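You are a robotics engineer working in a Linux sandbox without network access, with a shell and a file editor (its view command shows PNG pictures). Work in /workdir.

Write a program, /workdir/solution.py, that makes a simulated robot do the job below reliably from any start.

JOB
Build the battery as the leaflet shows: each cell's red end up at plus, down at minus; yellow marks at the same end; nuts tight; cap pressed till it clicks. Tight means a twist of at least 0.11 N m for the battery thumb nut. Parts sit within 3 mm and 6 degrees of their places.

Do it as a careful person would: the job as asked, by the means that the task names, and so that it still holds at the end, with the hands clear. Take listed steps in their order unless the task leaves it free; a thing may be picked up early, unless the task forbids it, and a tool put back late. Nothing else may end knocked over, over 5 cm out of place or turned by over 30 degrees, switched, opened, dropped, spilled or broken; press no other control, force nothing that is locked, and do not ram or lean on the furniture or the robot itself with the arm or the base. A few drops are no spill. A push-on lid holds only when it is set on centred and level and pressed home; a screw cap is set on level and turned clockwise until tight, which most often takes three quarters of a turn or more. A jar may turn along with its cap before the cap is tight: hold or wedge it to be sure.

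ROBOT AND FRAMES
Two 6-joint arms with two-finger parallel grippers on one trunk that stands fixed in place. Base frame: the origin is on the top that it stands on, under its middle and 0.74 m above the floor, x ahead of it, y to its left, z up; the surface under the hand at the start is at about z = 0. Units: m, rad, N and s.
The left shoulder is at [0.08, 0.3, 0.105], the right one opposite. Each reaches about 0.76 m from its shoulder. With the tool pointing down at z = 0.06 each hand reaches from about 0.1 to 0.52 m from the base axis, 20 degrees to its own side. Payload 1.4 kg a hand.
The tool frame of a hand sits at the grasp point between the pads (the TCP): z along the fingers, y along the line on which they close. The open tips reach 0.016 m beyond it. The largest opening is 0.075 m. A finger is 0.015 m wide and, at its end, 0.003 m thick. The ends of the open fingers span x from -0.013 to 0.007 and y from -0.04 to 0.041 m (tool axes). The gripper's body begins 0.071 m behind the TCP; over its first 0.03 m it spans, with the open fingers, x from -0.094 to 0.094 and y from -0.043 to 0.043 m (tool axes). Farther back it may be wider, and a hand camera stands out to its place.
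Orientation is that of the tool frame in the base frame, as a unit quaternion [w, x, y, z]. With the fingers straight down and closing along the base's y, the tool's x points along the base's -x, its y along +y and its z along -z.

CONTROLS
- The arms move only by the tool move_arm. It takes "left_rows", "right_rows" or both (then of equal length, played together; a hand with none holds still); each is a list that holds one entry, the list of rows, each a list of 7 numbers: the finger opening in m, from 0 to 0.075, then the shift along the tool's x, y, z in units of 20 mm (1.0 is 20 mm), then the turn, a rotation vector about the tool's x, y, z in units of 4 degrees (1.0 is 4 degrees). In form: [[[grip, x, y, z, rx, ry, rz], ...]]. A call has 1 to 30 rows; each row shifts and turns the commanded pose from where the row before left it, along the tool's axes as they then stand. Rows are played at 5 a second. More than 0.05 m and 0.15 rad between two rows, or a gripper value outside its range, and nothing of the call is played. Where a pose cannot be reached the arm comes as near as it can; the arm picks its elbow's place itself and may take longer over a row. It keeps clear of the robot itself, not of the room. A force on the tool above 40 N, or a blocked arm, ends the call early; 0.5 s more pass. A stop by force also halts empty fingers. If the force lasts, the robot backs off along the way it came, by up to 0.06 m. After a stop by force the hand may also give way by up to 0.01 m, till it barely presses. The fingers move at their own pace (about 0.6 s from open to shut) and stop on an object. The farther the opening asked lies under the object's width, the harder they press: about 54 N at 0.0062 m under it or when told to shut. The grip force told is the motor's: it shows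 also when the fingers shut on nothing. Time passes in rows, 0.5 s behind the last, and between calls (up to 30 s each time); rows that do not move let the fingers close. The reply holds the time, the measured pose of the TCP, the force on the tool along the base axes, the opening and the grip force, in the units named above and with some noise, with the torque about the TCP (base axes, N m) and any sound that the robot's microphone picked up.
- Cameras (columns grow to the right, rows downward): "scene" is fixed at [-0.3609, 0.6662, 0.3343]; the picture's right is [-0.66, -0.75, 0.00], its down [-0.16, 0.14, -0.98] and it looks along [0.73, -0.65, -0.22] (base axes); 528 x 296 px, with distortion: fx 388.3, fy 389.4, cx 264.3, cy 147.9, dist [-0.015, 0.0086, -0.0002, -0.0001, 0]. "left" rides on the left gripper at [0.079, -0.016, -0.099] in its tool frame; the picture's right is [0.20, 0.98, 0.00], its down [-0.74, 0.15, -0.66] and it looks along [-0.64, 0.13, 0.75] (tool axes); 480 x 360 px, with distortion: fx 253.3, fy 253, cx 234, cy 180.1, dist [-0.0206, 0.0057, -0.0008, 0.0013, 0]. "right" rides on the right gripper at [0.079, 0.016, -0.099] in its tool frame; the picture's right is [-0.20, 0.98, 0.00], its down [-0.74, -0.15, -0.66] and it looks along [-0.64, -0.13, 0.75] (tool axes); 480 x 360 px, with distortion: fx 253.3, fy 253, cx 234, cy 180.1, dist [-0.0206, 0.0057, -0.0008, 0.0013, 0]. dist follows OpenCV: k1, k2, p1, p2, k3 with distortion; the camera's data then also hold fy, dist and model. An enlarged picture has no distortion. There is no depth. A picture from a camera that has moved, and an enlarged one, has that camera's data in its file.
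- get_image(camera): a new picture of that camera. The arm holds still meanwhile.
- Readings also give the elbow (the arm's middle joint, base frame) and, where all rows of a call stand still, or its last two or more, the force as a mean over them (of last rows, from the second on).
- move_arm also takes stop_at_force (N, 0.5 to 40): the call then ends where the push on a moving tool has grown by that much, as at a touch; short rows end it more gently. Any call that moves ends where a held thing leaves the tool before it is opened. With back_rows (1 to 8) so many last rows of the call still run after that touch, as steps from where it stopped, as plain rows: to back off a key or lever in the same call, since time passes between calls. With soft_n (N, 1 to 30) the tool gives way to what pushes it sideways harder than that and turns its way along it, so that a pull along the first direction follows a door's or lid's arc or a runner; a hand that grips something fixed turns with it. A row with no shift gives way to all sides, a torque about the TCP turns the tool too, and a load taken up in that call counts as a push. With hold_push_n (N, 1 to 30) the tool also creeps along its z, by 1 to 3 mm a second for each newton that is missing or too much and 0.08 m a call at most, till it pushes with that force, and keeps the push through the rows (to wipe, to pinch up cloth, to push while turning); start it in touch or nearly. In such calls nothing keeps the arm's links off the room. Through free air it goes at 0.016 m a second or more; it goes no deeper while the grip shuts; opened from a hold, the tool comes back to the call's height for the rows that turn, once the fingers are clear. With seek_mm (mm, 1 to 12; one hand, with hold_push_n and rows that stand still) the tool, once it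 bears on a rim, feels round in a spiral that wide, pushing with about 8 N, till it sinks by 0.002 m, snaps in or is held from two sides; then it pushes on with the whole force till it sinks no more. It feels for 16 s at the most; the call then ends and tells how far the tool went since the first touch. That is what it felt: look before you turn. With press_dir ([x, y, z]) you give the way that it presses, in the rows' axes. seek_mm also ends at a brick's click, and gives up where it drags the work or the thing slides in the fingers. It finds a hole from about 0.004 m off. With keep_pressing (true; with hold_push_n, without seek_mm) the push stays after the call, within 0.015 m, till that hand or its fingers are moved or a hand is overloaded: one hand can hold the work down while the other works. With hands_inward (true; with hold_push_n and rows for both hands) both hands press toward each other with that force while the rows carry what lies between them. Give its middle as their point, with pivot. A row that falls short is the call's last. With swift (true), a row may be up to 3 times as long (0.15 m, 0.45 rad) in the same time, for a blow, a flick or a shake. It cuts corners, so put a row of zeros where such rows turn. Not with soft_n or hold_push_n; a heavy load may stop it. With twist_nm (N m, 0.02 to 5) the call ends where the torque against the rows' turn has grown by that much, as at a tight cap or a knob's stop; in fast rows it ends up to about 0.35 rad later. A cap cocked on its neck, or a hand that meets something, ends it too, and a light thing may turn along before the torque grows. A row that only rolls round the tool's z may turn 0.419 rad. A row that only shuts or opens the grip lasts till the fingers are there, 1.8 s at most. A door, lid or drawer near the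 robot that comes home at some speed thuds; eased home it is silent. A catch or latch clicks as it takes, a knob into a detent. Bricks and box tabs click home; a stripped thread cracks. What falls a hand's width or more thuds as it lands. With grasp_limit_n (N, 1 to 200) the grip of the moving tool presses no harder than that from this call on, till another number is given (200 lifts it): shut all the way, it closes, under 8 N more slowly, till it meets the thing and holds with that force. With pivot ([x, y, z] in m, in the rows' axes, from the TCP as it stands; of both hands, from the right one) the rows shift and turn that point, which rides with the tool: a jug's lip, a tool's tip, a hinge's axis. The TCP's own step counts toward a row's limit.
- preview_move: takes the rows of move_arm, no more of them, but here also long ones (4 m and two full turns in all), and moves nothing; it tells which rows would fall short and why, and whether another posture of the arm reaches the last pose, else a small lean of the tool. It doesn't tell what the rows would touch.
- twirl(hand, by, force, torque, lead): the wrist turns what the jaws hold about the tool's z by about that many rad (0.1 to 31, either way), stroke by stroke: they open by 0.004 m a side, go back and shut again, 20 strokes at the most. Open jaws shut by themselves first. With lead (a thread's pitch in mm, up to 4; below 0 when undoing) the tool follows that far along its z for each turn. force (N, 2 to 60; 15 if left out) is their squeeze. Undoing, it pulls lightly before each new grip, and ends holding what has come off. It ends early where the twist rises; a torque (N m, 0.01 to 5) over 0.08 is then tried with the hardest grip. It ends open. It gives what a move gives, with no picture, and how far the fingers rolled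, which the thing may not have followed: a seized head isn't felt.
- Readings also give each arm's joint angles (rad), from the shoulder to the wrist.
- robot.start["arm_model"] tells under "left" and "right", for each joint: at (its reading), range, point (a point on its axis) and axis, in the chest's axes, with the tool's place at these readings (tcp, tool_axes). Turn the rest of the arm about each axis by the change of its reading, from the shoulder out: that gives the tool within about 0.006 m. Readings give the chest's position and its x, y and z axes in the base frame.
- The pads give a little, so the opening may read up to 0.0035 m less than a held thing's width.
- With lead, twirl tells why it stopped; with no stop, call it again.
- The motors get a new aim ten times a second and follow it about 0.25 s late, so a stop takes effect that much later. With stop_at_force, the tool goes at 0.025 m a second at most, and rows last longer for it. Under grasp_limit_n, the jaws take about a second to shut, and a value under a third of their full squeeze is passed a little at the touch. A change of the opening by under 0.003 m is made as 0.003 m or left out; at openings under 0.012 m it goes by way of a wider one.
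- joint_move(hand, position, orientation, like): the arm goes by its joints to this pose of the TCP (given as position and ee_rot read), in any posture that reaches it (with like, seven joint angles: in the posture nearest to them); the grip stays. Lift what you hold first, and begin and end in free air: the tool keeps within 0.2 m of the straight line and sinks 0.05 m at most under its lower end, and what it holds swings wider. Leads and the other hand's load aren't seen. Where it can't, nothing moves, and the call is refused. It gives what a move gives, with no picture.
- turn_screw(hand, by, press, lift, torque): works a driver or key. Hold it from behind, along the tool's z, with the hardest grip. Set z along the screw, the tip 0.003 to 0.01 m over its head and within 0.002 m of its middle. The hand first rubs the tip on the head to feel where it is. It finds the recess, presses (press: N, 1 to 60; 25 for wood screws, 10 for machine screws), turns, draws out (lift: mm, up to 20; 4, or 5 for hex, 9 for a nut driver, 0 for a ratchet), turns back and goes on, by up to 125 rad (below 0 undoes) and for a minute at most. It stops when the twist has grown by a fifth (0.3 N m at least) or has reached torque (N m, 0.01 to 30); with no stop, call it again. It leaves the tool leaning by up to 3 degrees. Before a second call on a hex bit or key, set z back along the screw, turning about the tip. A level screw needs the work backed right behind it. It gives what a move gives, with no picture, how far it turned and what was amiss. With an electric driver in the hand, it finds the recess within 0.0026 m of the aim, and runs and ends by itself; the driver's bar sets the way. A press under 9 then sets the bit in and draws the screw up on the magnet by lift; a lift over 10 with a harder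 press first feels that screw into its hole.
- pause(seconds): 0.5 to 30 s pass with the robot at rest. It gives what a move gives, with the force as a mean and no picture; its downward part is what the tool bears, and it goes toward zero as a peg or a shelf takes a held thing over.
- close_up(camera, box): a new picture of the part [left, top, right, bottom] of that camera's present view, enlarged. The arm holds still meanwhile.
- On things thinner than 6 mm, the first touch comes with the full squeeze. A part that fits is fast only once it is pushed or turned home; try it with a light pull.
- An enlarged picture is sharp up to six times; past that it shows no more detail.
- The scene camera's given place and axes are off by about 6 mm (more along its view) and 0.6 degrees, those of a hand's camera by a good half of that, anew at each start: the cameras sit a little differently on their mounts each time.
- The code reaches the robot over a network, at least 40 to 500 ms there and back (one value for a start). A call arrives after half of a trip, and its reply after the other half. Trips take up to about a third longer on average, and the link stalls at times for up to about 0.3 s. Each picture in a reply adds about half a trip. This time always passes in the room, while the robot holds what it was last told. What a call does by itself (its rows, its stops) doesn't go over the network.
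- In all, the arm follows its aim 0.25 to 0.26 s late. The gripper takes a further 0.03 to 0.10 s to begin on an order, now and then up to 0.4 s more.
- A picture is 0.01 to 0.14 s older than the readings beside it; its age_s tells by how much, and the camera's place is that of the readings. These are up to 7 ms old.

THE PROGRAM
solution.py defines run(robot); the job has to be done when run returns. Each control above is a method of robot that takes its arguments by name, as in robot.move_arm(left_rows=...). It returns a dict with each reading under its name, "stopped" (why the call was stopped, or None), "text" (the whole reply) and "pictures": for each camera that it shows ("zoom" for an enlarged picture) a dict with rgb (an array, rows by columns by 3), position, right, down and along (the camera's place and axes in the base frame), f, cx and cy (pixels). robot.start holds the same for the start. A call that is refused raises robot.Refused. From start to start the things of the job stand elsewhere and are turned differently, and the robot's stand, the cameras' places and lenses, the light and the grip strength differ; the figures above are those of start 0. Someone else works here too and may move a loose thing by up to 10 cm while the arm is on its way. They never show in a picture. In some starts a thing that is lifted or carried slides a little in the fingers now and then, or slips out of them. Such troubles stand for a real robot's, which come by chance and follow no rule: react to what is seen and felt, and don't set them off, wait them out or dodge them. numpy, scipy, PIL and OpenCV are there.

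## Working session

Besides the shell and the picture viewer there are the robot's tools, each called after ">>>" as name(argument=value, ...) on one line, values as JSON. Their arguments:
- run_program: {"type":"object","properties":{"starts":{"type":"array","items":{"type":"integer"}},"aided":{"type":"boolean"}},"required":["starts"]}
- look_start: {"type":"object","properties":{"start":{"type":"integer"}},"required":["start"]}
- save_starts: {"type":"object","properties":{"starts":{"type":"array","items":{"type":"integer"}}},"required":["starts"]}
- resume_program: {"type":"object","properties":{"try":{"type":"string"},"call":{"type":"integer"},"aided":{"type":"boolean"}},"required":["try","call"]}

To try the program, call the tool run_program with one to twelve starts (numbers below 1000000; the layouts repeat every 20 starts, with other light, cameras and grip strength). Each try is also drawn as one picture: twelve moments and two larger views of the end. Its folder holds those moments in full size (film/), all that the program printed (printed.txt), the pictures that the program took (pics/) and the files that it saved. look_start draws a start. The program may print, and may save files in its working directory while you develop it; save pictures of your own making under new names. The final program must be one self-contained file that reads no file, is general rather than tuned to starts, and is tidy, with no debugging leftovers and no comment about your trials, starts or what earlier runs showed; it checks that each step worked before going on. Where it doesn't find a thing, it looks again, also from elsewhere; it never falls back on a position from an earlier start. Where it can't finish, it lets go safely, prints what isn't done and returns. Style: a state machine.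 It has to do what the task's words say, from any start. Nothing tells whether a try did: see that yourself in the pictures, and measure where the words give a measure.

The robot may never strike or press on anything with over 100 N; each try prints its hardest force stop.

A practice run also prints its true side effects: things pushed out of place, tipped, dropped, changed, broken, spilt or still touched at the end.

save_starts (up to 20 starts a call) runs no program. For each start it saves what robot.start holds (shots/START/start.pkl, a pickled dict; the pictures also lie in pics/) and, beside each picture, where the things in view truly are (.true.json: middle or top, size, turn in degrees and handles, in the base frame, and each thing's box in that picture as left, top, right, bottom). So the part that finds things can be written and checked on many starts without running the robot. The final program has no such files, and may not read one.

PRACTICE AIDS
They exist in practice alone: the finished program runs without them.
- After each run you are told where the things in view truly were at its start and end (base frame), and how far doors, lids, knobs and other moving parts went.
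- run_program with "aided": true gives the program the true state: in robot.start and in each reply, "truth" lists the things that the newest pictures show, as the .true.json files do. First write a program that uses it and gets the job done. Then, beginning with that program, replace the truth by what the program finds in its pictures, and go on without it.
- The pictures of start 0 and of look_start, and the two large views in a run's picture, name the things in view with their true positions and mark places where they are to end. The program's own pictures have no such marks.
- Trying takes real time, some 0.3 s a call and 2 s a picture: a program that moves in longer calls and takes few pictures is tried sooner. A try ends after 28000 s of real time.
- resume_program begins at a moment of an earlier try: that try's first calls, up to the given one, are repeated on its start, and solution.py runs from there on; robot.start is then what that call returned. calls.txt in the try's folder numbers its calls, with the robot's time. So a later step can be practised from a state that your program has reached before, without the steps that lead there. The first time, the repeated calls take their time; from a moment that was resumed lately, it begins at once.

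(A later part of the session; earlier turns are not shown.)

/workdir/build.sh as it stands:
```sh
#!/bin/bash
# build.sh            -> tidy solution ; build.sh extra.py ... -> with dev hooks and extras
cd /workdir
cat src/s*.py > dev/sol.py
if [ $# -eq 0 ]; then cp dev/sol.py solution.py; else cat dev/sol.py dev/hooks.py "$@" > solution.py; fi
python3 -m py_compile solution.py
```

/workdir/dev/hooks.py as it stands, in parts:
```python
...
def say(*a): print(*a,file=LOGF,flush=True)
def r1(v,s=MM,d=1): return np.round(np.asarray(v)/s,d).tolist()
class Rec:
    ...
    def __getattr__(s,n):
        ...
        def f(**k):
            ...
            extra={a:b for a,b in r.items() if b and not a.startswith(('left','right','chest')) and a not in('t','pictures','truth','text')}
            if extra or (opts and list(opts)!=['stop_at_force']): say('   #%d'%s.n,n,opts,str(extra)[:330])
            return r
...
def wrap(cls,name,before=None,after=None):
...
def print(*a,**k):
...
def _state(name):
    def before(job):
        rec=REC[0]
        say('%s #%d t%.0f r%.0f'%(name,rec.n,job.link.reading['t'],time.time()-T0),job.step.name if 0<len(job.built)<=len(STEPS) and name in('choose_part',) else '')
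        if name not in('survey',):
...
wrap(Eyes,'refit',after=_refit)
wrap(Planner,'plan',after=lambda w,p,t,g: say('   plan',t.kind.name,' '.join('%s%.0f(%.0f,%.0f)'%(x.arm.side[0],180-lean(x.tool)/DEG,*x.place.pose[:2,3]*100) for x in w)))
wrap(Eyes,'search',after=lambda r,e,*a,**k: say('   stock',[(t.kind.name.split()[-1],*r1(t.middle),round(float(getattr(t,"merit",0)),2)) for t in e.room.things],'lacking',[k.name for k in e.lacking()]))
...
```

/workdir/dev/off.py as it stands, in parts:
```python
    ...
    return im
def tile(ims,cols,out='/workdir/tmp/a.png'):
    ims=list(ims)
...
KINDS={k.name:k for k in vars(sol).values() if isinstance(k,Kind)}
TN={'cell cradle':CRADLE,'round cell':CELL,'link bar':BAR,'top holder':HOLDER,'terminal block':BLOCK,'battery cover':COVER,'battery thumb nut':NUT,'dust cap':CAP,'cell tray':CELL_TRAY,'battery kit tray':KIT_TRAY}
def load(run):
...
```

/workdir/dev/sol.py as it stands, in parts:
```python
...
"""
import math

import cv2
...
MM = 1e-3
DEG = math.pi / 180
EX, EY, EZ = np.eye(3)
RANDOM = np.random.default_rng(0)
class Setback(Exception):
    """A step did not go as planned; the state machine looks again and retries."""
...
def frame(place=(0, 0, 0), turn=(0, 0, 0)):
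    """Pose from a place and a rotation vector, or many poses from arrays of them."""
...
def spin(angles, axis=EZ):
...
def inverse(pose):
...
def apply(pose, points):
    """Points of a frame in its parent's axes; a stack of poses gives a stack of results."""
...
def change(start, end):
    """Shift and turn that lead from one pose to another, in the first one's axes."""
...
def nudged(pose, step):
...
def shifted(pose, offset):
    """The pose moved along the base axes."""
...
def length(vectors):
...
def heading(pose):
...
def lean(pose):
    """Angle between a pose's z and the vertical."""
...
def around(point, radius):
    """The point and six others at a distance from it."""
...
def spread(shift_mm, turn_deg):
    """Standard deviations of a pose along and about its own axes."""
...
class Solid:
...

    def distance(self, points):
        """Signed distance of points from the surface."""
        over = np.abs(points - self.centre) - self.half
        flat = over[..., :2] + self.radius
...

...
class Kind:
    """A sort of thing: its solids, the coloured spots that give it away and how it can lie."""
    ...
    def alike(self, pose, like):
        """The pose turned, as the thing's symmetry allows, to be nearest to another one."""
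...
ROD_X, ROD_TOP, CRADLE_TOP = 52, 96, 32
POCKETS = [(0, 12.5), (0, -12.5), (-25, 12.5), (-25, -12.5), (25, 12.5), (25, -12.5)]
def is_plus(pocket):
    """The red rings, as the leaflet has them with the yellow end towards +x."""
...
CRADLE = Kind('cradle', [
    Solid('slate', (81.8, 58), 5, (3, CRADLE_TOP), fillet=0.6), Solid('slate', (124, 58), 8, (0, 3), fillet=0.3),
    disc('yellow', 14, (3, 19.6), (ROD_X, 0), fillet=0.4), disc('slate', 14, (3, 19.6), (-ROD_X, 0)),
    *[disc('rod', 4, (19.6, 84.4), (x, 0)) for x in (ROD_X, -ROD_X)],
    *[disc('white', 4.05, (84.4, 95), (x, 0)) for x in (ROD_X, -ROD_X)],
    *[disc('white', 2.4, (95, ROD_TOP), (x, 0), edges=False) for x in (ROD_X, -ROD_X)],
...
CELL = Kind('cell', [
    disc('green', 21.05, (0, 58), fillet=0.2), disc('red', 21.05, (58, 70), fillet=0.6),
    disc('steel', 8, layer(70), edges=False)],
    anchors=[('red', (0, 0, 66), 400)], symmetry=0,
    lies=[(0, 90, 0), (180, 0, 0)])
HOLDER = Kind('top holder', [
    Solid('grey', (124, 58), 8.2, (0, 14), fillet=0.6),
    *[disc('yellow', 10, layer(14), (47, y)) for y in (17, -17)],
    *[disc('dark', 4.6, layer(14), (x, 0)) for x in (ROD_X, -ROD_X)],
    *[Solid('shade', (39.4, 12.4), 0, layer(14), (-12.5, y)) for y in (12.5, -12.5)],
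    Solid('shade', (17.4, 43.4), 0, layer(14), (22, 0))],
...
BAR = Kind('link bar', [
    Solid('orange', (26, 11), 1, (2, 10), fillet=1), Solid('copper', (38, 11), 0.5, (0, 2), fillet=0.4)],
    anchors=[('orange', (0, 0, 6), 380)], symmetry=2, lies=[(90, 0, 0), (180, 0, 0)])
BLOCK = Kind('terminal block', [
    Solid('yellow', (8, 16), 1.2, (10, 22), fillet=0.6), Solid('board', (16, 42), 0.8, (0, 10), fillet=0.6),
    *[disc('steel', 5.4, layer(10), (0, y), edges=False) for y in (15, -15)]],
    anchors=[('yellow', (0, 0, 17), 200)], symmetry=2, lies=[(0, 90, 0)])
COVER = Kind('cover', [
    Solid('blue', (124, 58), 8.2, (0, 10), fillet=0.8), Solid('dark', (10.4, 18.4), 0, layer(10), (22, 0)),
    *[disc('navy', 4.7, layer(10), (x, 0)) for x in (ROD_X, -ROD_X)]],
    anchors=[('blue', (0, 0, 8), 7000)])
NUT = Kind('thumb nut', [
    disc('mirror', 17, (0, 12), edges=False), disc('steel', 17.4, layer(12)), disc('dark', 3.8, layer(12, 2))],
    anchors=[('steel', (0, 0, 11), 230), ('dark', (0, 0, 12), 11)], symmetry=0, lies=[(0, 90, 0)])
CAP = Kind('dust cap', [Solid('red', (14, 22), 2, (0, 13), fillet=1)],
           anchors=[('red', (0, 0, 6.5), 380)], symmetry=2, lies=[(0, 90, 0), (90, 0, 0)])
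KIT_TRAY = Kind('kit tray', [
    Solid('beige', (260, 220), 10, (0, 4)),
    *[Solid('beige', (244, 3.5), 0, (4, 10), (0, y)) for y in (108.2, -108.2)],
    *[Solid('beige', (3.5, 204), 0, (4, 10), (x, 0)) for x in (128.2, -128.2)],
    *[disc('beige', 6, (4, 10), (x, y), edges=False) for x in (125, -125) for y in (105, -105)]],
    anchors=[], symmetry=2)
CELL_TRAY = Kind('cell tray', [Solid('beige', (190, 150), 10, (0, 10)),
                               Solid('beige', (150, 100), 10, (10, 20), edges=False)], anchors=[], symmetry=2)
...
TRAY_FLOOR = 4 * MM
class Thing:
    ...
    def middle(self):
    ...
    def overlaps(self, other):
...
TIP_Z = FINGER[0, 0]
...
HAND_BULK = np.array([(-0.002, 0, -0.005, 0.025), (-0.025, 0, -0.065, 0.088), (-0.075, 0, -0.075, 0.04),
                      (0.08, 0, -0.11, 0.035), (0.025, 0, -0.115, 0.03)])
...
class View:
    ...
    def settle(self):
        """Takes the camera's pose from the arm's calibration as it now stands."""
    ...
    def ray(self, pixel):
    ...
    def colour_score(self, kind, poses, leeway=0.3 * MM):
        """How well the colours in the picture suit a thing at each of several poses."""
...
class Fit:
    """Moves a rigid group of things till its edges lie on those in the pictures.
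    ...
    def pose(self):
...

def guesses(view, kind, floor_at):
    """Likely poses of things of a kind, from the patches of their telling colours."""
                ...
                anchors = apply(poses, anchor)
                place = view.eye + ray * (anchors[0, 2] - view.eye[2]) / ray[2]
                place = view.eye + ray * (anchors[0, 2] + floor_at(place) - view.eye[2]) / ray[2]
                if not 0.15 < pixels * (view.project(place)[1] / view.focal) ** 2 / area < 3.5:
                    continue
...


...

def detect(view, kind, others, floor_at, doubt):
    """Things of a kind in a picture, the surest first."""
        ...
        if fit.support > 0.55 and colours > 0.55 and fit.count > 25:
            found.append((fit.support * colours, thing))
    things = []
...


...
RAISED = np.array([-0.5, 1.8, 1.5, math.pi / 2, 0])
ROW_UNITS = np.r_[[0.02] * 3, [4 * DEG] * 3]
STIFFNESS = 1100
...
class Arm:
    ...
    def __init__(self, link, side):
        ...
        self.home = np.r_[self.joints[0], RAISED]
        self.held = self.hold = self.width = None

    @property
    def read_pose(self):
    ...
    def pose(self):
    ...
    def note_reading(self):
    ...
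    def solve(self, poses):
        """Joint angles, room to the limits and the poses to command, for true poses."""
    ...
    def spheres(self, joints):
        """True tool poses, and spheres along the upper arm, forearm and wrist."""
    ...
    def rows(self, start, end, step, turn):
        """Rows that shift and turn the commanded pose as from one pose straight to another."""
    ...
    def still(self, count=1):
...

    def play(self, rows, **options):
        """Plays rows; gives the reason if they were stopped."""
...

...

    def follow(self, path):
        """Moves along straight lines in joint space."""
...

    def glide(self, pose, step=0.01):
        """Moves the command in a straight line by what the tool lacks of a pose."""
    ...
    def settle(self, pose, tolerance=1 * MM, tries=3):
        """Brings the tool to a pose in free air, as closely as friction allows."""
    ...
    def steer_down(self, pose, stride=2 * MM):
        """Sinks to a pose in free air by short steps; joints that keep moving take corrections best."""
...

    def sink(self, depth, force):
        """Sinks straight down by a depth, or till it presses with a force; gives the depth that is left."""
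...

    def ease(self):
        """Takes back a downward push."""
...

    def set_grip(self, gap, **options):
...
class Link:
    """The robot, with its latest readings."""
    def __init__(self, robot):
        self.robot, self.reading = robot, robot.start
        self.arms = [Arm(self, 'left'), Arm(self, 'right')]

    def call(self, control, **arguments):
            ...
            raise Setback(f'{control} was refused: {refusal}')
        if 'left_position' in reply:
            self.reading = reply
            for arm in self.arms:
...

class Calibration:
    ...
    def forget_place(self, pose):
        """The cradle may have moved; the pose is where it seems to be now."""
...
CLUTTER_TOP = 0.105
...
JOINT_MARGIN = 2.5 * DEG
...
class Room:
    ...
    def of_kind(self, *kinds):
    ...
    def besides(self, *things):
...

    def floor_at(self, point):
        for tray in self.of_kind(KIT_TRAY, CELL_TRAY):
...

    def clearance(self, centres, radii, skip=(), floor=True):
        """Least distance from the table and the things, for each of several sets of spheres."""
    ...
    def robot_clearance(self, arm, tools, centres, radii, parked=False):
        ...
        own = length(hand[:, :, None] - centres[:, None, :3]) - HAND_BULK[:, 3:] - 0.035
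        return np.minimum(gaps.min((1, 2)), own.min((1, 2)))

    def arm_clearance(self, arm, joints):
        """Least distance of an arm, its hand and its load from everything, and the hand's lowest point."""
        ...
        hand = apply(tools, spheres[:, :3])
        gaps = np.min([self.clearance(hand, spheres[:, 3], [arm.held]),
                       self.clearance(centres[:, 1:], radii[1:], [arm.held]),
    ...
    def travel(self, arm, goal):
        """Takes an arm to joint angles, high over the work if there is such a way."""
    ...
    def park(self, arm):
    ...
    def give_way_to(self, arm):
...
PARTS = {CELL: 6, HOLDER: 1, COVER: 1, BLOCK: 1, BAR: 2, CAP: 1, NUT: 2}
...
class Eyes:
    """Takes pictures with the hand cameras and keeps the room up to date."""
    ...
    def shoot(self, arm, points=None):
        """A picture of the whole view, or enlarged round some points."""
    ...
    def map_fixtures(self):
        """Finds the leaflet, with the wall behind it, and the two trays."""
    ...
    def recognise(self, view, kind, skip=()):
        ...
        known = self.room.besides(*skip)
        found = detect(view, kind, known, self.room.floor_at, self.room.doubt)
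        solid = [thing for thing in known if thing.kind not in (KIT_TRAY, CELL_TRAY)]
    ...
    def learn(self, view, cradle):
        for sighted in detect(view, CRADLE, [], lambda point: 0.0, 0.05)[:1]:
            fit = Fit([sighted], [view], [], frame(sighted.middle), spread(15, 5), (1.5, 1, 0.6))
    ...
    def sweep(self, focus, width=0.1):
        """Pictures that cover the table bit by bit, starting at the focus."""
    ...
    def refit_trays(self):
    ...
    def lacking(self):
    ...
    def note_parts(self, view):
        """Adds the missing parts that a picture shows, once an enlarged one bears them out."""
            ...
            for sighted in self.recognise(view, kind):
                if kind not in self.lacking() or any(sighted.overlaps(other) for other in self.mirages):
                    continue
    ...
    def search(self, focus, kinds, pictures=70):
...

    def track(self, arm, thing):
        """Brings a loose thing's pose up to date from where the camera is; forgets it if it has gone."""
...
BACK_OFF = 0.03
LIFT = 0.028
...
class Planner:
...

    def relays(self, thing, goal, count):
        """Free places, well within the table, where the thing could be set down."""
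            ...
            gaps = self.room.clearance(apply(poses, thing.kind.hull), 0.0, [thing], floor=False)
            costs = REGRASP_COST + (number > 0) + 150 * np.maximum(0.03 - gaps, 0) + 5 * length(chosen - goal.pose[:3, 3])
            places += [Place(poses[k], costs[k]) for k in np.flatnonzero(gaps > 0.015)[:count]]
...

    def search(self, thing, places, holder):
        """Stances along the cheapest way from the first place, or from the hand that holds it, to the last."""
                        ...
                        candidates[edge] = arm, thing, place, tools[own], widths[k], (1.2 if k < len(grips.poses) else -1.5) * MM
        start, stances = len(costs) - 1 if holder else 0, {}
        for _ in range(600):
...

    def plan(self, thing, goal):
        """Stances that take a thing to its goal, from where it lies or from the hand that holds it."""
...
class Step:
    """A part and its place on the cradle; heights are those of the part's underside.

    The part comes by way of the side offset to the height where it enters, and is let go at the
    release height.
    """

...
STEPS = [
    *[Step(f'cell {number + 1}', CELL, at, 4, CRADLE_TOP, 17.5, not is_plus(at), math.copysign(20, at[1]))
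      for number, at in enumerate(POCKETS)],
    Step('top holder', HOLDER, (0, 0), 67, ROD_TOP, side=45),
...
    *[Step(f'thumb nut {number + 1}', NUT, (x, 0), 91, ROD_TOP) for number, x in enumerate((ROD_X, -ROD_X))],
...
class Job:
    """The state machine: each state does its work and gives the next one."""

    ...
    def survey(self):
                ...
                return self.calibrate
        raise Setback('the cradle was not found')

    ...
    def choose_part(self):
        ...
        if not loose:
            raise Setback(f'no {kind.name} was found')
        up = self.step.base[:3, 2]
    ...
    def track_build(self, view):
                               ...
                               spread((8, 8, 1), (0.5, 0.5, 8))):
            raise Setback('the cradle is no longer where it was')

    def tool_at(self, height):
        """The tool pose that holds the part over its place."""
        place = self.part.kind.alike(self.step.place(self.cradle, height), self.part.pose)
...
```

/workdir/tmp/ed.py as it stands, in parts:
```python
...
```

```bash
cd /workdir && python3 - <<'E'
import sys; sys.path.insert(0,'tmp')
from ed import *
# ---- geometry / shapes
sub('s1','import math\n','import copy\nimport math\n')
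sub('s2','''    def distance(self, points):
        """Signed distance of points from the surface."""
''','''    def placed(self, pose):
        """A copy moved by a pose that keeps it upright or turns it over."""
        solid, shift = copy.copy(self), apply(pose, self.centre) - self.centre
        solid.centre, solid.rim = self.centre + shift, self.rim + shift
        solid.offsets = self.offsets + self.normals @ shift
        return solid

    def distance(self, points):
        """Signed distance of points from the surface."""
''')
# ---- vision
sub('s3','def guesses(view, kind, floor_at):','def guesses(view, kind, landing):')
sub('s3','''                place = view.eye + ray * (anchors[0, 2] - view.eye[2]) / ray[2]
                place = view.eye + ray * (anchors[0, 2] + floor_at(place) - view.eye[2]) / ray[2]
''','''                place = landing(view.eye - anchors[0, 2] * EZ, ray) + anchors[0, 2] * EZ
''')
sub('s3','def detect(view, kind, others, floor_at, doubt):','def detect(view, kind, others, landing, doubt):')
sub('s3','guesses(view, kind, floor_at)','guesses(view, kind, landing)')
sub('s3','found.append((fit.support * colours, thing))','found.append((fit.support * colours * (1 if lean(pose) < 0.5 else 0.9), thing))')
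sub('s3','''def guesses(''','''def on_level(eye, ray, level=0.0):
    return eye + ray * (level - eye[2]) / ray[2]


def guesses(''')
# ---- arm
sub('s4',"        self.held = self.hold = self.width = None\n","        self.held = self.hold = self.width = None\n        self.barred = []\n")
cut('s4','    def play(self','    def follow','''    def rows_through(self, poses):
        return [row for start, end in zip(poses, poses[1:]) for row in self.rows(start, end, 0.04, 0.149)]

    def play(self, rows, **options):
        """Plays rows; gives the reason if they were stopped.  Poses that the robot shuns are barred."""
        goal = self.pose
        for row in rows:
            goal = nudged(goal, row[1:] * ROW_UNITS)
        for first in range(0, len(rows), 30):
            batch = {self.side + '_rows': [rows[first:first + 30]]}
            reply = self.link.call('move_arm', **batch, **options)
            if reply['stopped']:
                return reply['stopped']
            if 'out of reach' in reply['text'] and np.any(np.abs(change(self.pose, goal)) > spread(12, 8)):
                self.barred += [self.pose, goal]
                return 'kept from its goal'
        return None

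    def move(self, rows):
        stopped = self.play(rows)
        if stopped:
            raise Setback(f'the {self.side} arm was {stopped}')

''')
cut('s4','    def sink(self','    def ease','''    def wiggle(self, radius):
        """Circles the command twice round where it is, so that a part that bears on a rim finds its hole."""
        angles = np.linspace(0, 4 * math.pi, 25)
        offsets = radius * np.sqrt(np.abs(np.sin(angles / 4)))[:, None] * spin(angles)[:, :3, 0]
        self.move(self.rows_through(shifted(self.pose, offsets)))

    def sink(self, depth, force, beyond=0.0, wiggles=()):
        """Sinks by a depth and a little beyond, or till it presses with a force; gives the depth left.

        Where it is held up early, it tries wiggles of the given radii.
        """
        goal, spare, wiggles = self.pose[2, 3] - depth, force / STIFFNESS, list(wiggles)
        while depth + beyond > 0.5 * MM:
            if spare > 0.8 * MM:
                stride = min(depth + beyond + 0.3 * MM, spare, 0.008)
                self.glide(shifted(self.pose, -stride * EZ), 2.5 * MM)
                spare -= stride
            elif wiggles and depth > 1.5 * MM:
                self.wiggle(wiggles.pop(0))
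            else:
                break
            spare += depth - (self.pose[2, 3] - goal)
            depth = self.pose[2, 3] - goal
        return depth

''')
sub('s4','''        self.robot, self.reading = robot, robot.start
''','''        self.robot, self.reading = robot, robot.start
        self.clicks = 0
''')
sub('s4','''        if 'left_position' in reply:
''','''        self.clicks += 'click' in reply['text']
        if 'left_position' in reply:
''')
# ---- room
cut('s5','    def floor_at','    def clearance','''    def landing(self, eye, ray):
        """Where a ray meets the top of a plate, a tray's floor or the table."""
        for thing in sorted(self.of_kind(COVER, HOLDER, KIT_TRAY, CELL_TRAY), key=lambda thing: -thing.middle[2]):
            level = TRAY_FLOOR if thing.kind in (KIT_TRAY, CELL_TRAY) else thing.middle[2] + thing.kind.middle[2]
            point = on_level(eye, ray, level)
            if np.all(np.abs(apply(inverse(thing.pose), point)[:2]) < thing.kind.high[:2]):
                return point
        return on_level(eye, ray)

''')
sub('s5','''        return np.minimum(gaps.min((1, 2)), own.min((1, 2)))
''','''        barred = [length(hand - apply(pose, HAND_BULK[:, :3])).max(1) - 0.03 for pose in arm.barred]
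        return np.min([gaps.min((1, 2)), own.min((1, 2)), *barred], axis=0)
''')
sub('s5','def arm_clearance(self, arm, joints):','def arm_clearance(self, arm, joints, skip=()):')
sub('s5','self.clearance(hand, spheres[:, 3], [arm.held])','self.clearance(hand, spheres[:, 3], [arm.held, *skip])')
sub('s5','self.room.floor_at','self.room.landing')
sub('s5','lambda point: 0.0','on_level')
sub('s5',"any(sighted.overlaps(other) for other in self.mirages)","sum(sighted.overlaps(other) for other in self.mirages) > 1")
cut('s5','    def track(self',None,'''    def forget(self, thing):
        self.room.things.remove(thing)
        self.mirages.append(thing)

    def track(self, arm, thing):
        """Brings a loose thing's pose up to date from where the camera is; forgets it if it has gone."""
        view = self.shoot(arm, around(thing.middle, thing.kind.radius + 0.01))
        support = self.refit(view, [thing], frame(thing.middle), spread((2.5, 2.5, 0.7), (0.7, 0.7, 4)),
                             spread((6, 6, 2), 10))
        if support > 0.8 or support > 0.5 and view.colour_score(thing.kind, thing.pose[None])[0] > 0.45:
            return
        self.forget(thing)
        self.note_parts(self.shoot(arm))
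        raise Setback(f'the {thing.kind.name} is no longer where it was')

    def measure_hold(self, arm):
        """Measures how a thing sits between the fingers; gives whether it could be made out."""
        thing = arm.held
        view = self.shoot(arm, around(thing.middle, thing.kind.radius + 0.005))
        thing.pose = view.tool @ arm.hold
        pads = view.tool @ frame((TIP_Z - 6 * MM) * EZ)
        tight, loose = spread((1, 1.5, 1), 0.7), spread((4, 1.5, 5), (1.5, 12, 1.5))
        support = self.refit(view, [thing], pads, tight, loose)
        if support < 0.55 and thing.kind is not NUT:
            slides = RANDOM.normal(size=(1500, 2, 3)) * spread((5, 0, 6), (0, 20, 0)).reshape(2, 3)
            poses = pads @ frame(slides[:, 0], slides[:, 1]) @ inverse(pads) @ thing.pose
            slid = Thing(thing.kind, poses[view.colour_score(thing.kind, poses, 1 * MM).argmax()])
            fit = Fit([slid], [view], self.room.besides(thing), pads, loose)
            if fit.support > max(support + 0.15, 0.6):
                thing.pose, support = fit.pose, fit.support
        arm.hold = inverse(view.tool) @ thing.pose
        arm.note_reading()
        return support > 0

    def track_build(self, view, build):
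        """Brings the pose of the cradle, with all that is on it, up to date; gives whether it was made out."""
        cradle = build[0]
        level = frame(cradle.pose[:3, 3] * (1, 1, 0), heading(cradle.pose) * EZ) @ inverse(cradle.pose)
        for thing in build:
            thing.pose = level @ thing.pose
        return self.refit(view, build, frame(cradle.middle), spread((2, 2, 1.2), (0.4, 0.4, 2)),
                          spread((8, 8, 1.5), (0.5, 0.5, 8))) > 0.5

    def find_build(self, build):
        """Searches for the cradle, with all that is on it, round where it was."""
        cradle = build[0]
        whole = Kind('battery', [solid.placed(inverse(cradle.pose) @ thing.pose)
                                 for thing in build for solid in thing.kind.solids], [])
        whole.anchors = [(colour, apply(inverse(cradle.pose) @ thing.pose, place), area) for thing in build
                         for colour, place, area in thing.kind.anchors if thing.kind in (CRADLE, HOLDER, COVER)]
        for _, view in zip(range(12), self.sweep([cradle.middle], 0.15)):
            for found in detect(view, whole, self.room.besides(*build), on_level, self.room.doubt):
                motion = found.pose @ inverse(cradle.pose)
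                for thing in build:
                    thing.pose = motion @ thing.pose
                return
        raise Setback('the cradle was not found again')


''')
# ---- planner
sub('s6','def search(self, thing, places, holder):','def search(self, thing, places, holder, regrasp=False):')
sub('s6',"        start, stances = len(costs)","        if regrasp:\n            costs[-1, len(places) - 1] = costs[len(places) - 1, -1] = np.inf\n        start, stances = len(costs)")
cut('s6','    def plan(self',None,'''    def plan(self, thing, goal, regrasp=False):
        """Stances that take a thing to its goal, from where it lies or from the hand that holds it."""
        holder = next((arm for arm in self.arms if arm.held is thing), None)
        first = [] if holder else [Place(thing.pose)]
        way = self.search(thing, first + [goal], holder, regrasp)
        if not way and self.recent:
            way = self.search(thing, first + self.recent + [goal], holder, regrasp)
        for count in (30, 100):
            way = way or self.search(thing, first + self.relays(thing, goal.pose[:3, 3], count) + [goal],
                                     holder, regrasp)
        if not way:
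            raise Setback(f'no way was found to bring the {thing.kind.name} to its place')
        self.recent = [stance.place for stance in way[1::2][:None if holder else -1]]
        return way

    def put_aside(self, arm):
        """A stance at which a hand can set down what it holds."""
        for place in sorted(self.relays(arm.held, arm.pose[:3, 3], 30), key=lambda place: place.cost):
            way = self.search(arm.held, [place], arm)
            if way:
                return way[0]
        raise Setback(f'no place was found to set down the {arm.held.kind.name}')


''')
sub('s6','def relays(self, thing, goal, count):','def relays(self, thing, target, count):')
sub('s6','length(chosen - goal.pose[:3, 3])','length(chosen - target)')
sub('s6','''        start, stances''','''        start, stances''')
E
cat > src/s7_hands.py <<'E'
# ---------------------------------------------------------------------------------------------
# Taking things, setting them down and turning them

TIGHT_TWIST = 0.18


class Hands:
    def __init__(self, room, eyes):
        self.room, self.eyes = room, eyes

    def go(self, arm, tool):
        (joints,), (room,), _ = arm.solve(tool)
        if room < 0:
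            raise Setback(f'the {arm.side} arm cannot reach far enough')
        self.room.give_way_to(arm)
        self.room.travel(arm, joints)

    def grip(self, arm, thing, width, opening):
        arm.set_grip(0)
        if not width - 4.5 * MM < arm.gap < width + 2 * MM:
            self.let_go(arm, opening)
            raise Setback(f'the fingers missed the {thing.kind.name}')

    def take(self, thing, stance):
        """Looks at a thing from just above, grips it, lifts it and measures how it is held."""
        arm, planned = stance.arm, thing.pose
        arm.set_grip(stance.opening)
        self.go(arm, backed_off(stance.tool))
        self.eyes.track(arm, thing)
        tool = thing.kind.alike(thing.pose, planned) @ inverse(planned) @ stance.tool
        if np.any(np.abs(change(stance.tool, tool)) > spread(8, 8)):
            raise Setback(f'the {thing.kind.name} lies otherwise than was thought')
        arm.settle(backed_off(tool, 0.014), 2 * MM, 2)
        arm.glide(backed_off(tool, 0.005))
        arm.settle(tool, 0.8 * MM, 2)
        self.grip(arm, thing, stance.width, stance.opening)
        arm.held, arm.width, arm.hold = thing, stance.width, inverse(arm.pose) @ thing.pose
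        arm.glide(shifted(arm.pose, (LIFT + 2 * MM) * EZ), 0.007)
        self.check_hold(arm)

    def feel_hold(self, arm):
        """Makes sure that a thing is still held; if it has slipped out, it is to be searched for."""
        thing = arm.held
        arm.play(arm.still(3))
        if arm.gap < 3 * MM:
            arm.held = None
            self.room.things.remove(thing)
            raise Setback(f'the {thing.kind.name} has slipped out of the fingers')

    def check_hold(self, arm):
        self.feel_hold(arm)
        self.eyes.measure_hold(arm)

    def let_go(self, arm, opening, distance=BACK_OFF):
        arm.ease()
        arm.set_grip(opening)
        arm.held = None
        arm.settle(backed_off(arm.pose, distance), 5 * MM, 2)

    def set_down(self, stance):
        arm, thing = stance.arm, stance.arm.held
        self.go(arm, shifted(stance.tool, LIFT * EZ))
        self.check_hold(arm)
        place = thing.kind.alike(stance.place.pose, thing.pose)
        tool = place @ inverse(arm.hold)
        arm.settle(shifted(tool, 0.012 * EZ), 2 * MM, 2)
        arm.glide(shifted(tool, 0.005 * EZ))
        arm.sink(arm.pose[2, 3] - tool[2, 3], 2.5, beyond=3 * MM)
        place[:2, 3] += arm.pose[:2, 3] - tool[:2, 3]
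        self.let_go(arm, stance.opening)
        thing.pose = place

    def stroke(self, arm, axis, angle, skip, pace=0.14, **options):
        """Turns the hand clockwise round an upright axis, as far as it can go up to an angle.

        Gives the angle turned and the reason if the robot stopped it.
        """
        start = arm.pose
        angles = np.linspace(0, angle, 2 + int(abs(angle) / pace))
        joints, room, commands = arm.solve(frame(axis) @ spin(-angles) @ frame(-axis) @ start)
        free = (room > JOINT_MARGIN) & (self.room.arm_clearance(arm, joints, skip)[0] > 0.004)
        count = 1 + np.argmin(np.r_[free[1:], False])
        stopped = arm.play(arm.rows_through(commands[:count]), **options)
        half = angles[count - 1] / 2
        return half - heading(spin(half) @ arm.pose @ inverse(start)), stopped


E
cat > src/s8_job.py <<'E'
# ---------------------------------------------------------------------------------------------
# The job

class Step:
    """A part and its place on the cradle; heights are those of the part's underside.

    The part comes by way of the side offset to the height where it enters.  The fingers have
    room down to the release height.
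    """

    def __init__(self, name, kind, at, seat, entry, release=None, upturned=False, side=0):
        self.name, self.kind, self.side = name, kind, side * MM
        self.seat, self.entry, self.release = seat * MM, entry * MM, (release or seat) * MM
        self.base = frame(np.r_[at, 0] * MM)
        if upturned:
            self.base = self.base @ frame(kind.high[2] * EZ, math.pi * EX)

    def place(self, cradle, height):
        return cradle.pose @ frame(height * EZ) @ self.base


STEPS = [
    *[Step(f'cell {number + 1}', CELL, at, 4, CRADLE_TOP, 17.5, not is_plus(at), math.copysign(20, at[1]))
      for number, at in enumerate(POCKETS)],
    Step('top holder', HOLDER, (0, 0), 67, ROD_TOP, side=45),
    *[Step(f'link bar {number + 1}', BAR, (-12.5, y), 77, 81, 78.5) for number, y in enumerate((12.5, -12.5))],
    Step('terminal block', BLOCK, (22, 0), 77, 81),
    Step('cover', COVER, (0, 0), 81, 99, side=45),
    *[Step(f'thumb nut {number + 1}', NUT, (x, 0), 91, ROD_TOP) for number, x in enumerate((ROD_X, -ROD_X))],
    Step('dust cap', CAP, (22, 0), 91, 99)]
NUT_STEPS = [step for step in STEPS if step.kind is NUT]
THREAD_START, THREAD_PITCH = 94.4 * MM, 0.7 * MM
RUN_DOWN, MOST_TURN = 25.0, 60.0
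NUT_OPENING = 0.029
DITHER = np.array([(0, 0, 0), (0, 0, 0), (1, 0, 0), (-1, 0, 0), (0, 1, 0), (0, -1, 0)]) * MM
PATIENCE = 14


class Job:
    """The state machine: each state does its work and gives the next one."""

    def __init__(self, robot):
        self.link = Link(robot)
        self.arms = self.link.arms
        self.room = Room(self.arms)
        self.eyes = Eyes(self.link, self.room)
        self.planner = Planner(self.room, self.eyes)
        self.hands = Hands(self.room, self.eyes)
        self.build = []
        self.part = self.stance = None
        self.turned, self.tight = {}, set()
        self.calibrated = self.cradle_lost = False
        self.setbacks = self.misses = 0

    @property
    def cradle(self):
        return self.build[0]

    @property
    def step(self):
        return STEPS[len(self.build) - 1]

    @property
    def holder(self):
        return next((arm for arm in self.arms if arm.held), None)

    def run(self, state=None):
        state = state or self.survey
        while state:
            try:
                state = state()
            except Setback as setback:
                print(f'Setback: {setback}.')
                self.setbacks += 1
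                state = self.recover if self.setbacks < PATIENCE else self.give_up

    def survey(self):
        """Looks round from high up, maps the fixtures and finds the cradle."""
        for arm in self.arms:
            for swing in (arm.home[0], 35 * DEG, 75 * DEG):
                arm.follow([arm.joints, np.r_[swing, RAISED]])
                self.eyes.shoot(arm)
            arm.follow([arm.joints, arm.home])
        self.room.things = []
        self.eyes.map_fixtures()
        likely = sorted((guess for view in self.eyes.wide_views for guess in guesses(view, CRADLE, on_level)),
                        key=lambda guess: -guess[0])
        for view in self.eyes.sweep([pose[:3, 3] for _, pose in likely[:2]] or [0.3 * EX]):
            self.build = detect(view, CRADLE, self.room.besides(), on_level, self.room.doubt)[:1]
            if self.build:
                self.room.things.append(self.cradle)
                return self.calibrate
        raise Setback('the cradle was not found')

    def calibrate(self):
        self.eyes.calibration.forget_place(self.cradle.pose)
        for arms, count, doubt in ((self.arms, 3, 0.015), (self.arms[::-1], 6, 0.005)):
            for arm in arms:
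                self.eyes.calibrate(arm, self.cradle, count)
            self.eyes.map_fixtures()
            self.room.doubt = doubt
        self.eyes.refit_trays()
        self.calibrated = True
        return self.take_stock

    def take_stock(self):
        self.eyes.search([tray.middle for tray in self.room.of_kind(KIT_TRAY, CELL_TRAY)], PARTS)
        return self.choose_part

    def choose_part(self):
        """Picks what is to be done next, and the loose part for it."""
        if len(self.turned) == len(NUT_STEPS) > len(self.tight):
            return self.tighten
        if len(self.build) > len(STEPS):
            return self.finish
        kind = self.step.kind
        if kind in self.eyes.lacking():
            self.eyes.search([(self.part or self.cradle).middle], [kind])
        loose = [thing for thing in self.room.of_kind(kind) if thing not in self.build]
        if not loose:
            self.eyes.mirages.clear()
            raise Setback(f'no {kind.name} was found')
        up = self.step.base[:3, 2]
        self.part = min(loose, key=lambda thing: length(thing.middle - self.cradle.middle) - thing.pose[:3, 2] @ up)
        return self.take

    def take(self):
        self.hands.take(self.part, self.planner.plan(self.part, self.goal(self.step))[0])
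        return self.carry

    def carry(self):
        """Brings the held part to the cradle, or sets it down where it can be taken anew."""
        way = self.planner.plan(self.part, self.goal(self.step), regrasp=self.misses % 4 == 3)
        self.stance = way[0]
        if len(way) > 1:
            self.hands.set_down(self.stance)
            self.misses += self.misses % 4 == 3
            return self.take
        near = shifted(self.stance.tool, self.stance.place.offsets[-1])
        self.hands.go(self.stance.arm, near)
        return self.insert

    def insert(self):
        """Lines the part up with its place and feels it in."""
        arm, step = self.holder, self.step
        self.hands.check_hold(arm)
        self.sight_build(arm)
        arm.settle(self.tool_at(step.entry + 9 * MM), 1.5 * MM)
        arm.steer_down(self.tool_at(step.entry + 4 * MM))
        self.hands.check_hold(arm)
        if step.kind not in (HOLDER, COVER):
            self.sight_build(arm)
        arm.steer_down(self.tool_at(step.entry + 0.5 * MM) @ frame(DITHER[self.misses % len(DITHER)]), 1.2 * MM)
        if step.kind is NUT:
            return self.start_thread
        beyond = 0 if step.kind is CELL else step.release - step.seat + 3 * MM
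        arm.sink(self.height() - step.release, 4, beyond, (2.5 * MM, 3.5 * MM))
        if self.height() > min(step.release + 2.5 * MM, step.entry - 1.8 * MM):
            self.miss()
        return self.press if step.kind is CAP else self.release

    def start_thread(self):
        """Turns the nut on to its rod under a light push, and tries it with a light pull."""
        arm, step = self.holder, self.step
        arm.sink(self.height() - THREAD_START, 3, 2 * MM)
        turned = 0
        for angle in (-4.2, 4.2):
            turned = self.hands.stroke(arm, self.part.middle, angle, self.build)[0]
        heights = []
        for rise in (0, 7 * MM):
            arm.glide(shifted(arm.pose, rise * EZ), 2 * MM)
            self.sight_build(arm)
            heights.append(self.height())
        if heights[1] - heights[0] > 2 * MM:
            self.miss()
        arm.glide(shifted(arm.pose, -5 * MM * EZ), 2 * MM)
        self.turned[step] = turned
        return self.release

    def press(self):
        """Pushes the cap down till it clicks."""
        arm, clicks = self.holder, self.link.clicks
        for _ in range(8):
            arm.sink(6 * MM, 4)
            if self.link.clicks > clicks:
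                return self.release
        self.miss()

    def release(self):
        arm, step = self.holder, self.step
        self.hands.let_go(arm, self.stance.opening, 0.02)
        self.part.pose = step.place(self.cradle, self.seat(step))
        self.build.append(self.part)
        return self.check

    def check(self):
        """Looks whether the part that was let go sits in its place."""
        arm, part, step = self.stance.arm, self.part, STEPS[len(self.build) - 2]
        self.sight_build(arm)
        place = part.pose
        view = self.eyes.shoot(arm, around(part.middle, part.kind.radius + 0.005))
        self.eyes.refit(view, [part], frame(part.middle), spread(0.7, 1), spread(5, 8))
        off = change(place @ frame(part.kind.middle), part.kind.alike(part.pose, place) @ frame(part.kind.middle))
        if np.any(np.abs(off) > spread(3, 6)):
            self.build.remove(part)
            self.turned.pop(step, None)
            raise Setback(f'the {step.name} does not sit in its place')
        part.pose = place
        self.setbacks = self.misses = 0
        for arm in self.arms:
            arm.barred.clear()
        return self.run_down if step.kind is NUT else self.choose_part

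    def run_down(self):
        """Turns a nut till it is just short of the cover, which a single nut would tilt."""
        self.turn_nut(STEPS[len(self.build) - 2], RUN_DOWN)
        return self.choose_part

    def tighten(self):
        step = next(step for step in NUT_STEPS[::-1] if step not in self.tight)
        if not self.turn_nut(step, MOST_TURN):
            raise Setback(f'the {step.name} does not come tight')
        self.tight.add(step)
        return self.choose_part

    def finish(self):
        for arm in self.arms:
            self.room.park(arm)
        print('The battery is built.')

    def recover(self):
        """Gets the hands clear, and goes on from what is held and what is known."""
        for arm in self.arms:
            if arm.pose[2, 3] < CLUTTER_TOP + 0.03:
                arm.ease()
                arm.glide(shifted(arm.pose, 0.02 * EZ), 5 * MM)
            if arm.held:
                self.hands.feel_hold(arm)
        if not self.calibrated:
            return self.survey
        if self.cradle_lost:
            self.eyes.find_build(self.build)
            self.cradle_lost = False
        return self.carry if self.holder else self.choose_part

    def give_up(self):
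        """Sets down what is held, parks the arms and tells what is left."""
        for arm in self.arms:
            try:
                if arm.held:
                    self.hands.set_down(self.planner.put_aside(arm))
                self.room.park(arm)
            except Setback as setback:
                print(f'Setback: {setback}.')
        left = [step.name for step in STEPS[max(len(self.build) - 1, 0):]]
        left += [f'tightening {step.name}' for step in NUT_STEPS if step not in self.tight]
        print('Not done:', ', '.join(left))

    def goal(self, step):
        sideways = step.side * self.cradle.pose[:3, 1]
        if step.kind is not CELL:
            foot = min((arm.foot - self.cradle.middle for arm in self.arms), key=length)
            sideways *= np.sign(sideways @ foot)
        rise = (step.entry - step.release) * EZ
        return Place(step.place(self.cradle, step.release), 0, (rise + 3 * MM * EZ, rise + 10 * MM * EZ + sideways),
                     8 * DEG, (2.5 * MM,))

    def seat(self, step):
        """The height at which a part that is let go comes to rest."""
        if step in self.turned:
            return max(step.seat, THREAD_START - THREAD_PITCH * self.turned[step] / (2 * math.pi))
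        return step.seat

    def tool_at(self, height):
        """The tool pose that holds the part over its place."""
        place = self.part.kind.alike(self.step.place(self.cradle, height), self.part.pose)
        return place @ inverse(self.holder.hold)

    def height(self):
        return self.holder.pose[2, 3] - self.tool_at(0)[2, 3]

    def sight_build(self, arm):
        if not self.eyes.track_build(self.eyes.shoot(arm, apply(self.cradle.pose, CRADLE.corners)), self.build):
            self.cradle_lost = True
            raise Setback('the cradle is no longer where it was')

    def miss(self):
        self.misses += 1
        self.holder.ease()
        self.holder.settle(shifted(self.holder.pose, (self.step.entry + 9 * MM - self.height()) * EZ), 3 * MM)
        raise Setback(f'the {self.step.name} did not go in')

    def turn_nut(self, step, total):
        """Turns a nut that is on its rod, stroke by stroke, up to a total angle; gives whether it came tight."""
        nut = self.build[STEPS.index(step) + 1]
        stance = self.planner.stance_to_turn(nut)
        arm, hold = stance.arm, inverse(stance.tool) @ nut.pose
        arm.set_grip(NUT_OPENING)
        self.hands.go(arm, backed_off(stance.tool, 0.02))
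        tight = False
        while self.turned[step] < total - 0.2 and not tight:
            self.hands.stroke(arm, nut.middle, -4.2, self.build)
            self.sight_build(arm)
            nut.pose = step.place(self.cradle, self.seat(step))
            arm.settle(NUT.alike(nut.pose, arm.pose @ hold) @ inverse(hold), 0.8 * MM)
            self.hands.grip(arm, nut, stance.width, NUT_OPENING)
            angle, stopped = self.hands.stroke(arm, apply(arm.pose, hold[:3, 3]), min(4.2, total - self.turned[step]),
                                               self.build, 0.14 if total == RUN_DOWN else 0.06, twist_nm=TIGHT_TWIST)
            self.turned[step] += angle
            tight = bool(stopped)
            arm.set_grip(NUT_OPENING)
        self.hands.let_go(arm, NUT_OPENING, 0.02)
        return tight


def run(robot):
    Job(robot).run()
E
python3 - <<'E'
import sys; sys.path.insert(0,'/workdir/tmp')
from ed import *
sub('s6','    def put_aside','''    def stance_to_turn(self, thing):
        """The best stance with the fingers straight down on a round thing."""
        grips = GRIPS[thing.kind]
        straight = np.argmin(grips.costs + grips.poses[:, 2, 2])
        tools, width = thing.pose @ grips.spins @ grips.poses[straight], grips.widths[straight]
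        place = Place(thing.pose, 0, (0.02 * EZ,), 0, (3 * MM,))
        _, stance = min((self.rate(arm, thing, place, tools, width, -1 * MM) for arm in self.arms),
                        key=lambda rated: rated[0])
        if not stance:
            raise Setback(f'the {thing.kind.name} is out of reach')
        return stance

    def put_aside''')
E
sed -i 's/job\.built/job.build/g; s/after=lambda w,p,t,g:/after=lambda w,p,t,g,**k:/' dev/hooks.py
sed -i "s/^STATES=.*/STATES='survey calibrate take_stock choose_part take carry insert recover tighten press check finish give_up release start_thread run_down'.split()/" dev/hooks.py
cat >> dev/hooks.py <<'E'
def _sink(r,arm,*a,**k): say('   sink left',r1(r),'F',arm.link.reading[arm.side+'_contact_force'][2])
wrap(Arm,'sink',after=_sink)
wrap(Arm,'wiggle',after=lambda r,*a: say('   wiggle'))
def _stroke(r,h,arm,*a,**k):
    if k: say('   stroke',round(r[0],2),'T',arm.link.reading[arm.side+'_torque'][2],(r[1] or '')[:60])
wrap(Hands,'stroke',after=_stroke)
E
sed -i "s/if extra or (opts and list(opts)!=\['stop_at_force'\])/if extra or (opts and list(opts) not in (['stop_at_force'],['twist_nm']))/" dev/hooks.py
./build.sh /dev/null && echo ok
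```

```text
ok
```

>>> run_program(starts=[0,3], aided=true)

```text
start 0: the program ran to its end; ended at 1157 s after 906 calls; force stops 1, the hardest at 44 N; side effects: pack cover is still touched; pack nut is still touched; pack link does not stay where it was left; pack cell does not stay where it was left; pack cell does not stay where it was left; picture: runs/022_start0/film.png
truly, at the start (base frame, m): round cell middle [0.218, 0.432, 0.039], turned 145.0 degrees; round cell middle [0.281, 0.441, 0.039], turned -111.0 degrees; round cell middle [0.256, 0.359, 0.039], turned -85.0 degrees; round cell middle [0.316, 0.364, 0.039], turned -85.0 degrees; round cell middle [0.275, 0.324, 0.039], turned 21.0 degrees; round cell middle [0.369, 0.241, 0.035], turned -107.0 degrees; link bar middle [0.122, -0.119, 0.005], turned -138.0 degrees; link bar middle [0.183, -0.02, 0.005], turned -99.0 degrees; top holder middle [0.272, -0.08, 0.011], turned -90.0 degrees; terminal block middle [0.322, -0.178, 0.015], turned -90.0 degrees; battery cover middle [0.362, -0.08, 0.009], turned -90.0 degrees; battery thumb nut middle [0.38, -0.178, 0.01], turned -90.0 degrees; battery thumb nut middle [0.38, -0.226, 0.01], turned -90.0 degrees; dust cap middle [0.216, -0.063, 0.011], turned 70.0 degrees; cell tray middle [0.278, 0.361, 0.01], turned -85.0 degrees; battery kit tray middle [0.304, -0.13, 0.005], turned -90.0 degrees
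truly, at the end (base frame, m): cell cradle middle [0.319, 0.024, 0.064], turned 157.0 degrees; round cell middle [0.338, 0.002, 0.063], turned -69.0 degrees; round cell middle [0.317, 0.011, 0.055], turned 105.0 degrees; top holder middle [0.312, 0.027, 0.089], turned 157.0 degrees; terminal block middle [0.288, 0.037, 0.094], turned -23.0 degrees; battery cover middle [0.308, 0.029, 0.101], turned 157.0 degrees; battery thumb nut middle [0.396, -0.234, 0.01], turned -88.0 degrees; battery thumb nut middle [0.259, 0.049, 0.097], turned 176.0 degrees; dust cap middle [0.228, -0.125, 0.011], turned 72.0 degrees; battery kit tray middle [0.319, -0.189, 0.005], turned -88.0 degrees; battery leaflet middle [0.563, 0.082, 0.133], turned -84.0 degrees; cell tray middle [0.278, 0.361, 0.01], turned -85.0 degrees
Setback: the cell 4 did not go in.
Setback: the link bar 2 did not go in.
Setback: the link bar 2 did not go in.
Setback: the link bar 2 did not go in.
Setback: the cradle is no longer where it was.
Setback: the left arm cannot reach far enough.
Setback: the left arm cannot reach far enough.
Setback: the left arm cannot reach far enough.
Setback: the left arm cannot reach far enough.
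Setback: the left arm cannot reach far enough.
Setback: the left arm cannot reach far enough.
Setback: the left arm cannot reach far enough.
Setback: the left arm cannot reach far enough.
Setback: the left arm cannot reach far enough.
Setback: the left arm cannot reach far enough.
Setback: the left arm cannot reach far enough.
Setback: the left arm cannot reach far enough.
Setback: the left arm cannot reach far enough.
Setback: the left arm was stopped in row 5 (left hand): the force on the tool passed its limit at 44 N (the readings are from after the stop); the commanded pose is now the measured one.
Not done: thumb nut 1, thumb nut 2, dust cap, tightening thumb nut 1, tightening thumb nut 2

start 3: the program ran to its end; ended at 1125 s after 657 calls; force stops 0; side effects: none; picture: runs/022_start3/film.png
truly, at the start (base frame, m): cell cradle middle [0.303, 0.11, 0.048], turned -113.0 degrees; round cell middle [0.272, 0.403, 0.039], turned -90.0 degrees; round cell middle [0.332, 0.403, 0.039], turned -90.0 degrees; round cell middle [0.246, 0.343, 0.039], turned -111.0 degrees; round cell middle [0.298, 0.335, 0.039], turned 65.0 degrees; round cell middle [0.272, 0.288, 0.039], turned -90.0 degrees; round cell middle [0.332, 0.288, 0.039], turned -90.0 degrees; link bar middle [0.142, -0.207, 0.005], turned -82.0 degrees; link bar middle [0.287, -0.227, 0.009], turned -128.0 degrees; top holder middle [0.263, -0.07, 0.011], turned -91.0 degrees; terminal block middle [0.362, -0.193, 0.015], turned -123.0 degrees; battery cover middle [0.353, -0.072, 0.009], turned -91.0 degrees; battery thumb nut middle [0.413, -0.171, 0.006], turned -76.0 degrees; battery thumb nut middle [0.206, -0.088, 0.01], turned 120.0 degrees; dust cap middle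 [0.342, -0.237, 0.011], turned 118.0 degrees; cell tray middle [0.294, 0.345, 0.01], turned -90.0 degrees
truly, at the end (base frame, m): cell cradle middle [0.303, 0.11, 0.048], turned -113.0 degrees; round cell middle [0.282, 0.092, 0.039], turned -22.0 degrees; round cell middle [0.302, 0.138, 0.039], turned -79.0 degrees; round cell middle [0.325, 0.128, 0.039], turned -65.0 degrees; round cell middle [0.292, 0.115, 0.039], turned -48.0 degrees; round cell middle [0.315, 0.105, 0.039], turned -80.0 degrees; link bar middle [0.142, -0.207, 0.005], turned -82.0 degrees; link bar middle [0.319, 0.116, 0.082], turned -113.0 degrees; top holder middle [0.303, 0.11, 0.074], turned -113.0 degrees; terminal block middle [0.362, -0.193, 0.015], turned -123.0 degrees; battery cover middle [0.353, -0.072, 0.009], turned -91.0 degrees; battery thumb nut middle [0.413, -0.171, 0.006], turned -76.0 degrees; battery thumb nut middle [0.206, -0.088, 0.01], turned 120.0 degrees; dust cap middle [0.342, -0.237, 0.011], turned 118.0 degrees; cell tray middle [0.294, 0.345, 0.01], turned -90.0 degrees; battery kit tray middle [0.294, -0.121, 0.005], turned -91.0 degrees
Setback: the cell is no longer where it was.
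Setback: the cell is no longer where it was.
Setback: the top holder did not go in.
Setback: no way was found to bring the link bar to its place.
Setback: no way was found to bring the link bar to its place.
Setback: no way was found to bring the link bar to its place.
Setback: no way was found to bring the link bar to its place.
Setback: no way was found to bring the link bar to its place.
Setback: no way was found to bring the link bar to its place.
Setback: no way was found to bring the link bar to its place.
Setback: no way was found to bring the link bar to its place.
Setback: no way was found to bring the link bar to its place.
Setback: no way was found to bring the link bar to its place.
Setback: no way was found to bring the link bar to its place.
Setback: no way was found to bring the link bar to its place.
Setback: no way was found to bring the link bar to its place.
Setback: no way was found to bring the link bar to its place.
Not done: link bar 2, terminal block, cover, thumb nut 1, thumb nut 2, dust cap, tightening thumb nut 1, tightening thumb nut 2
```

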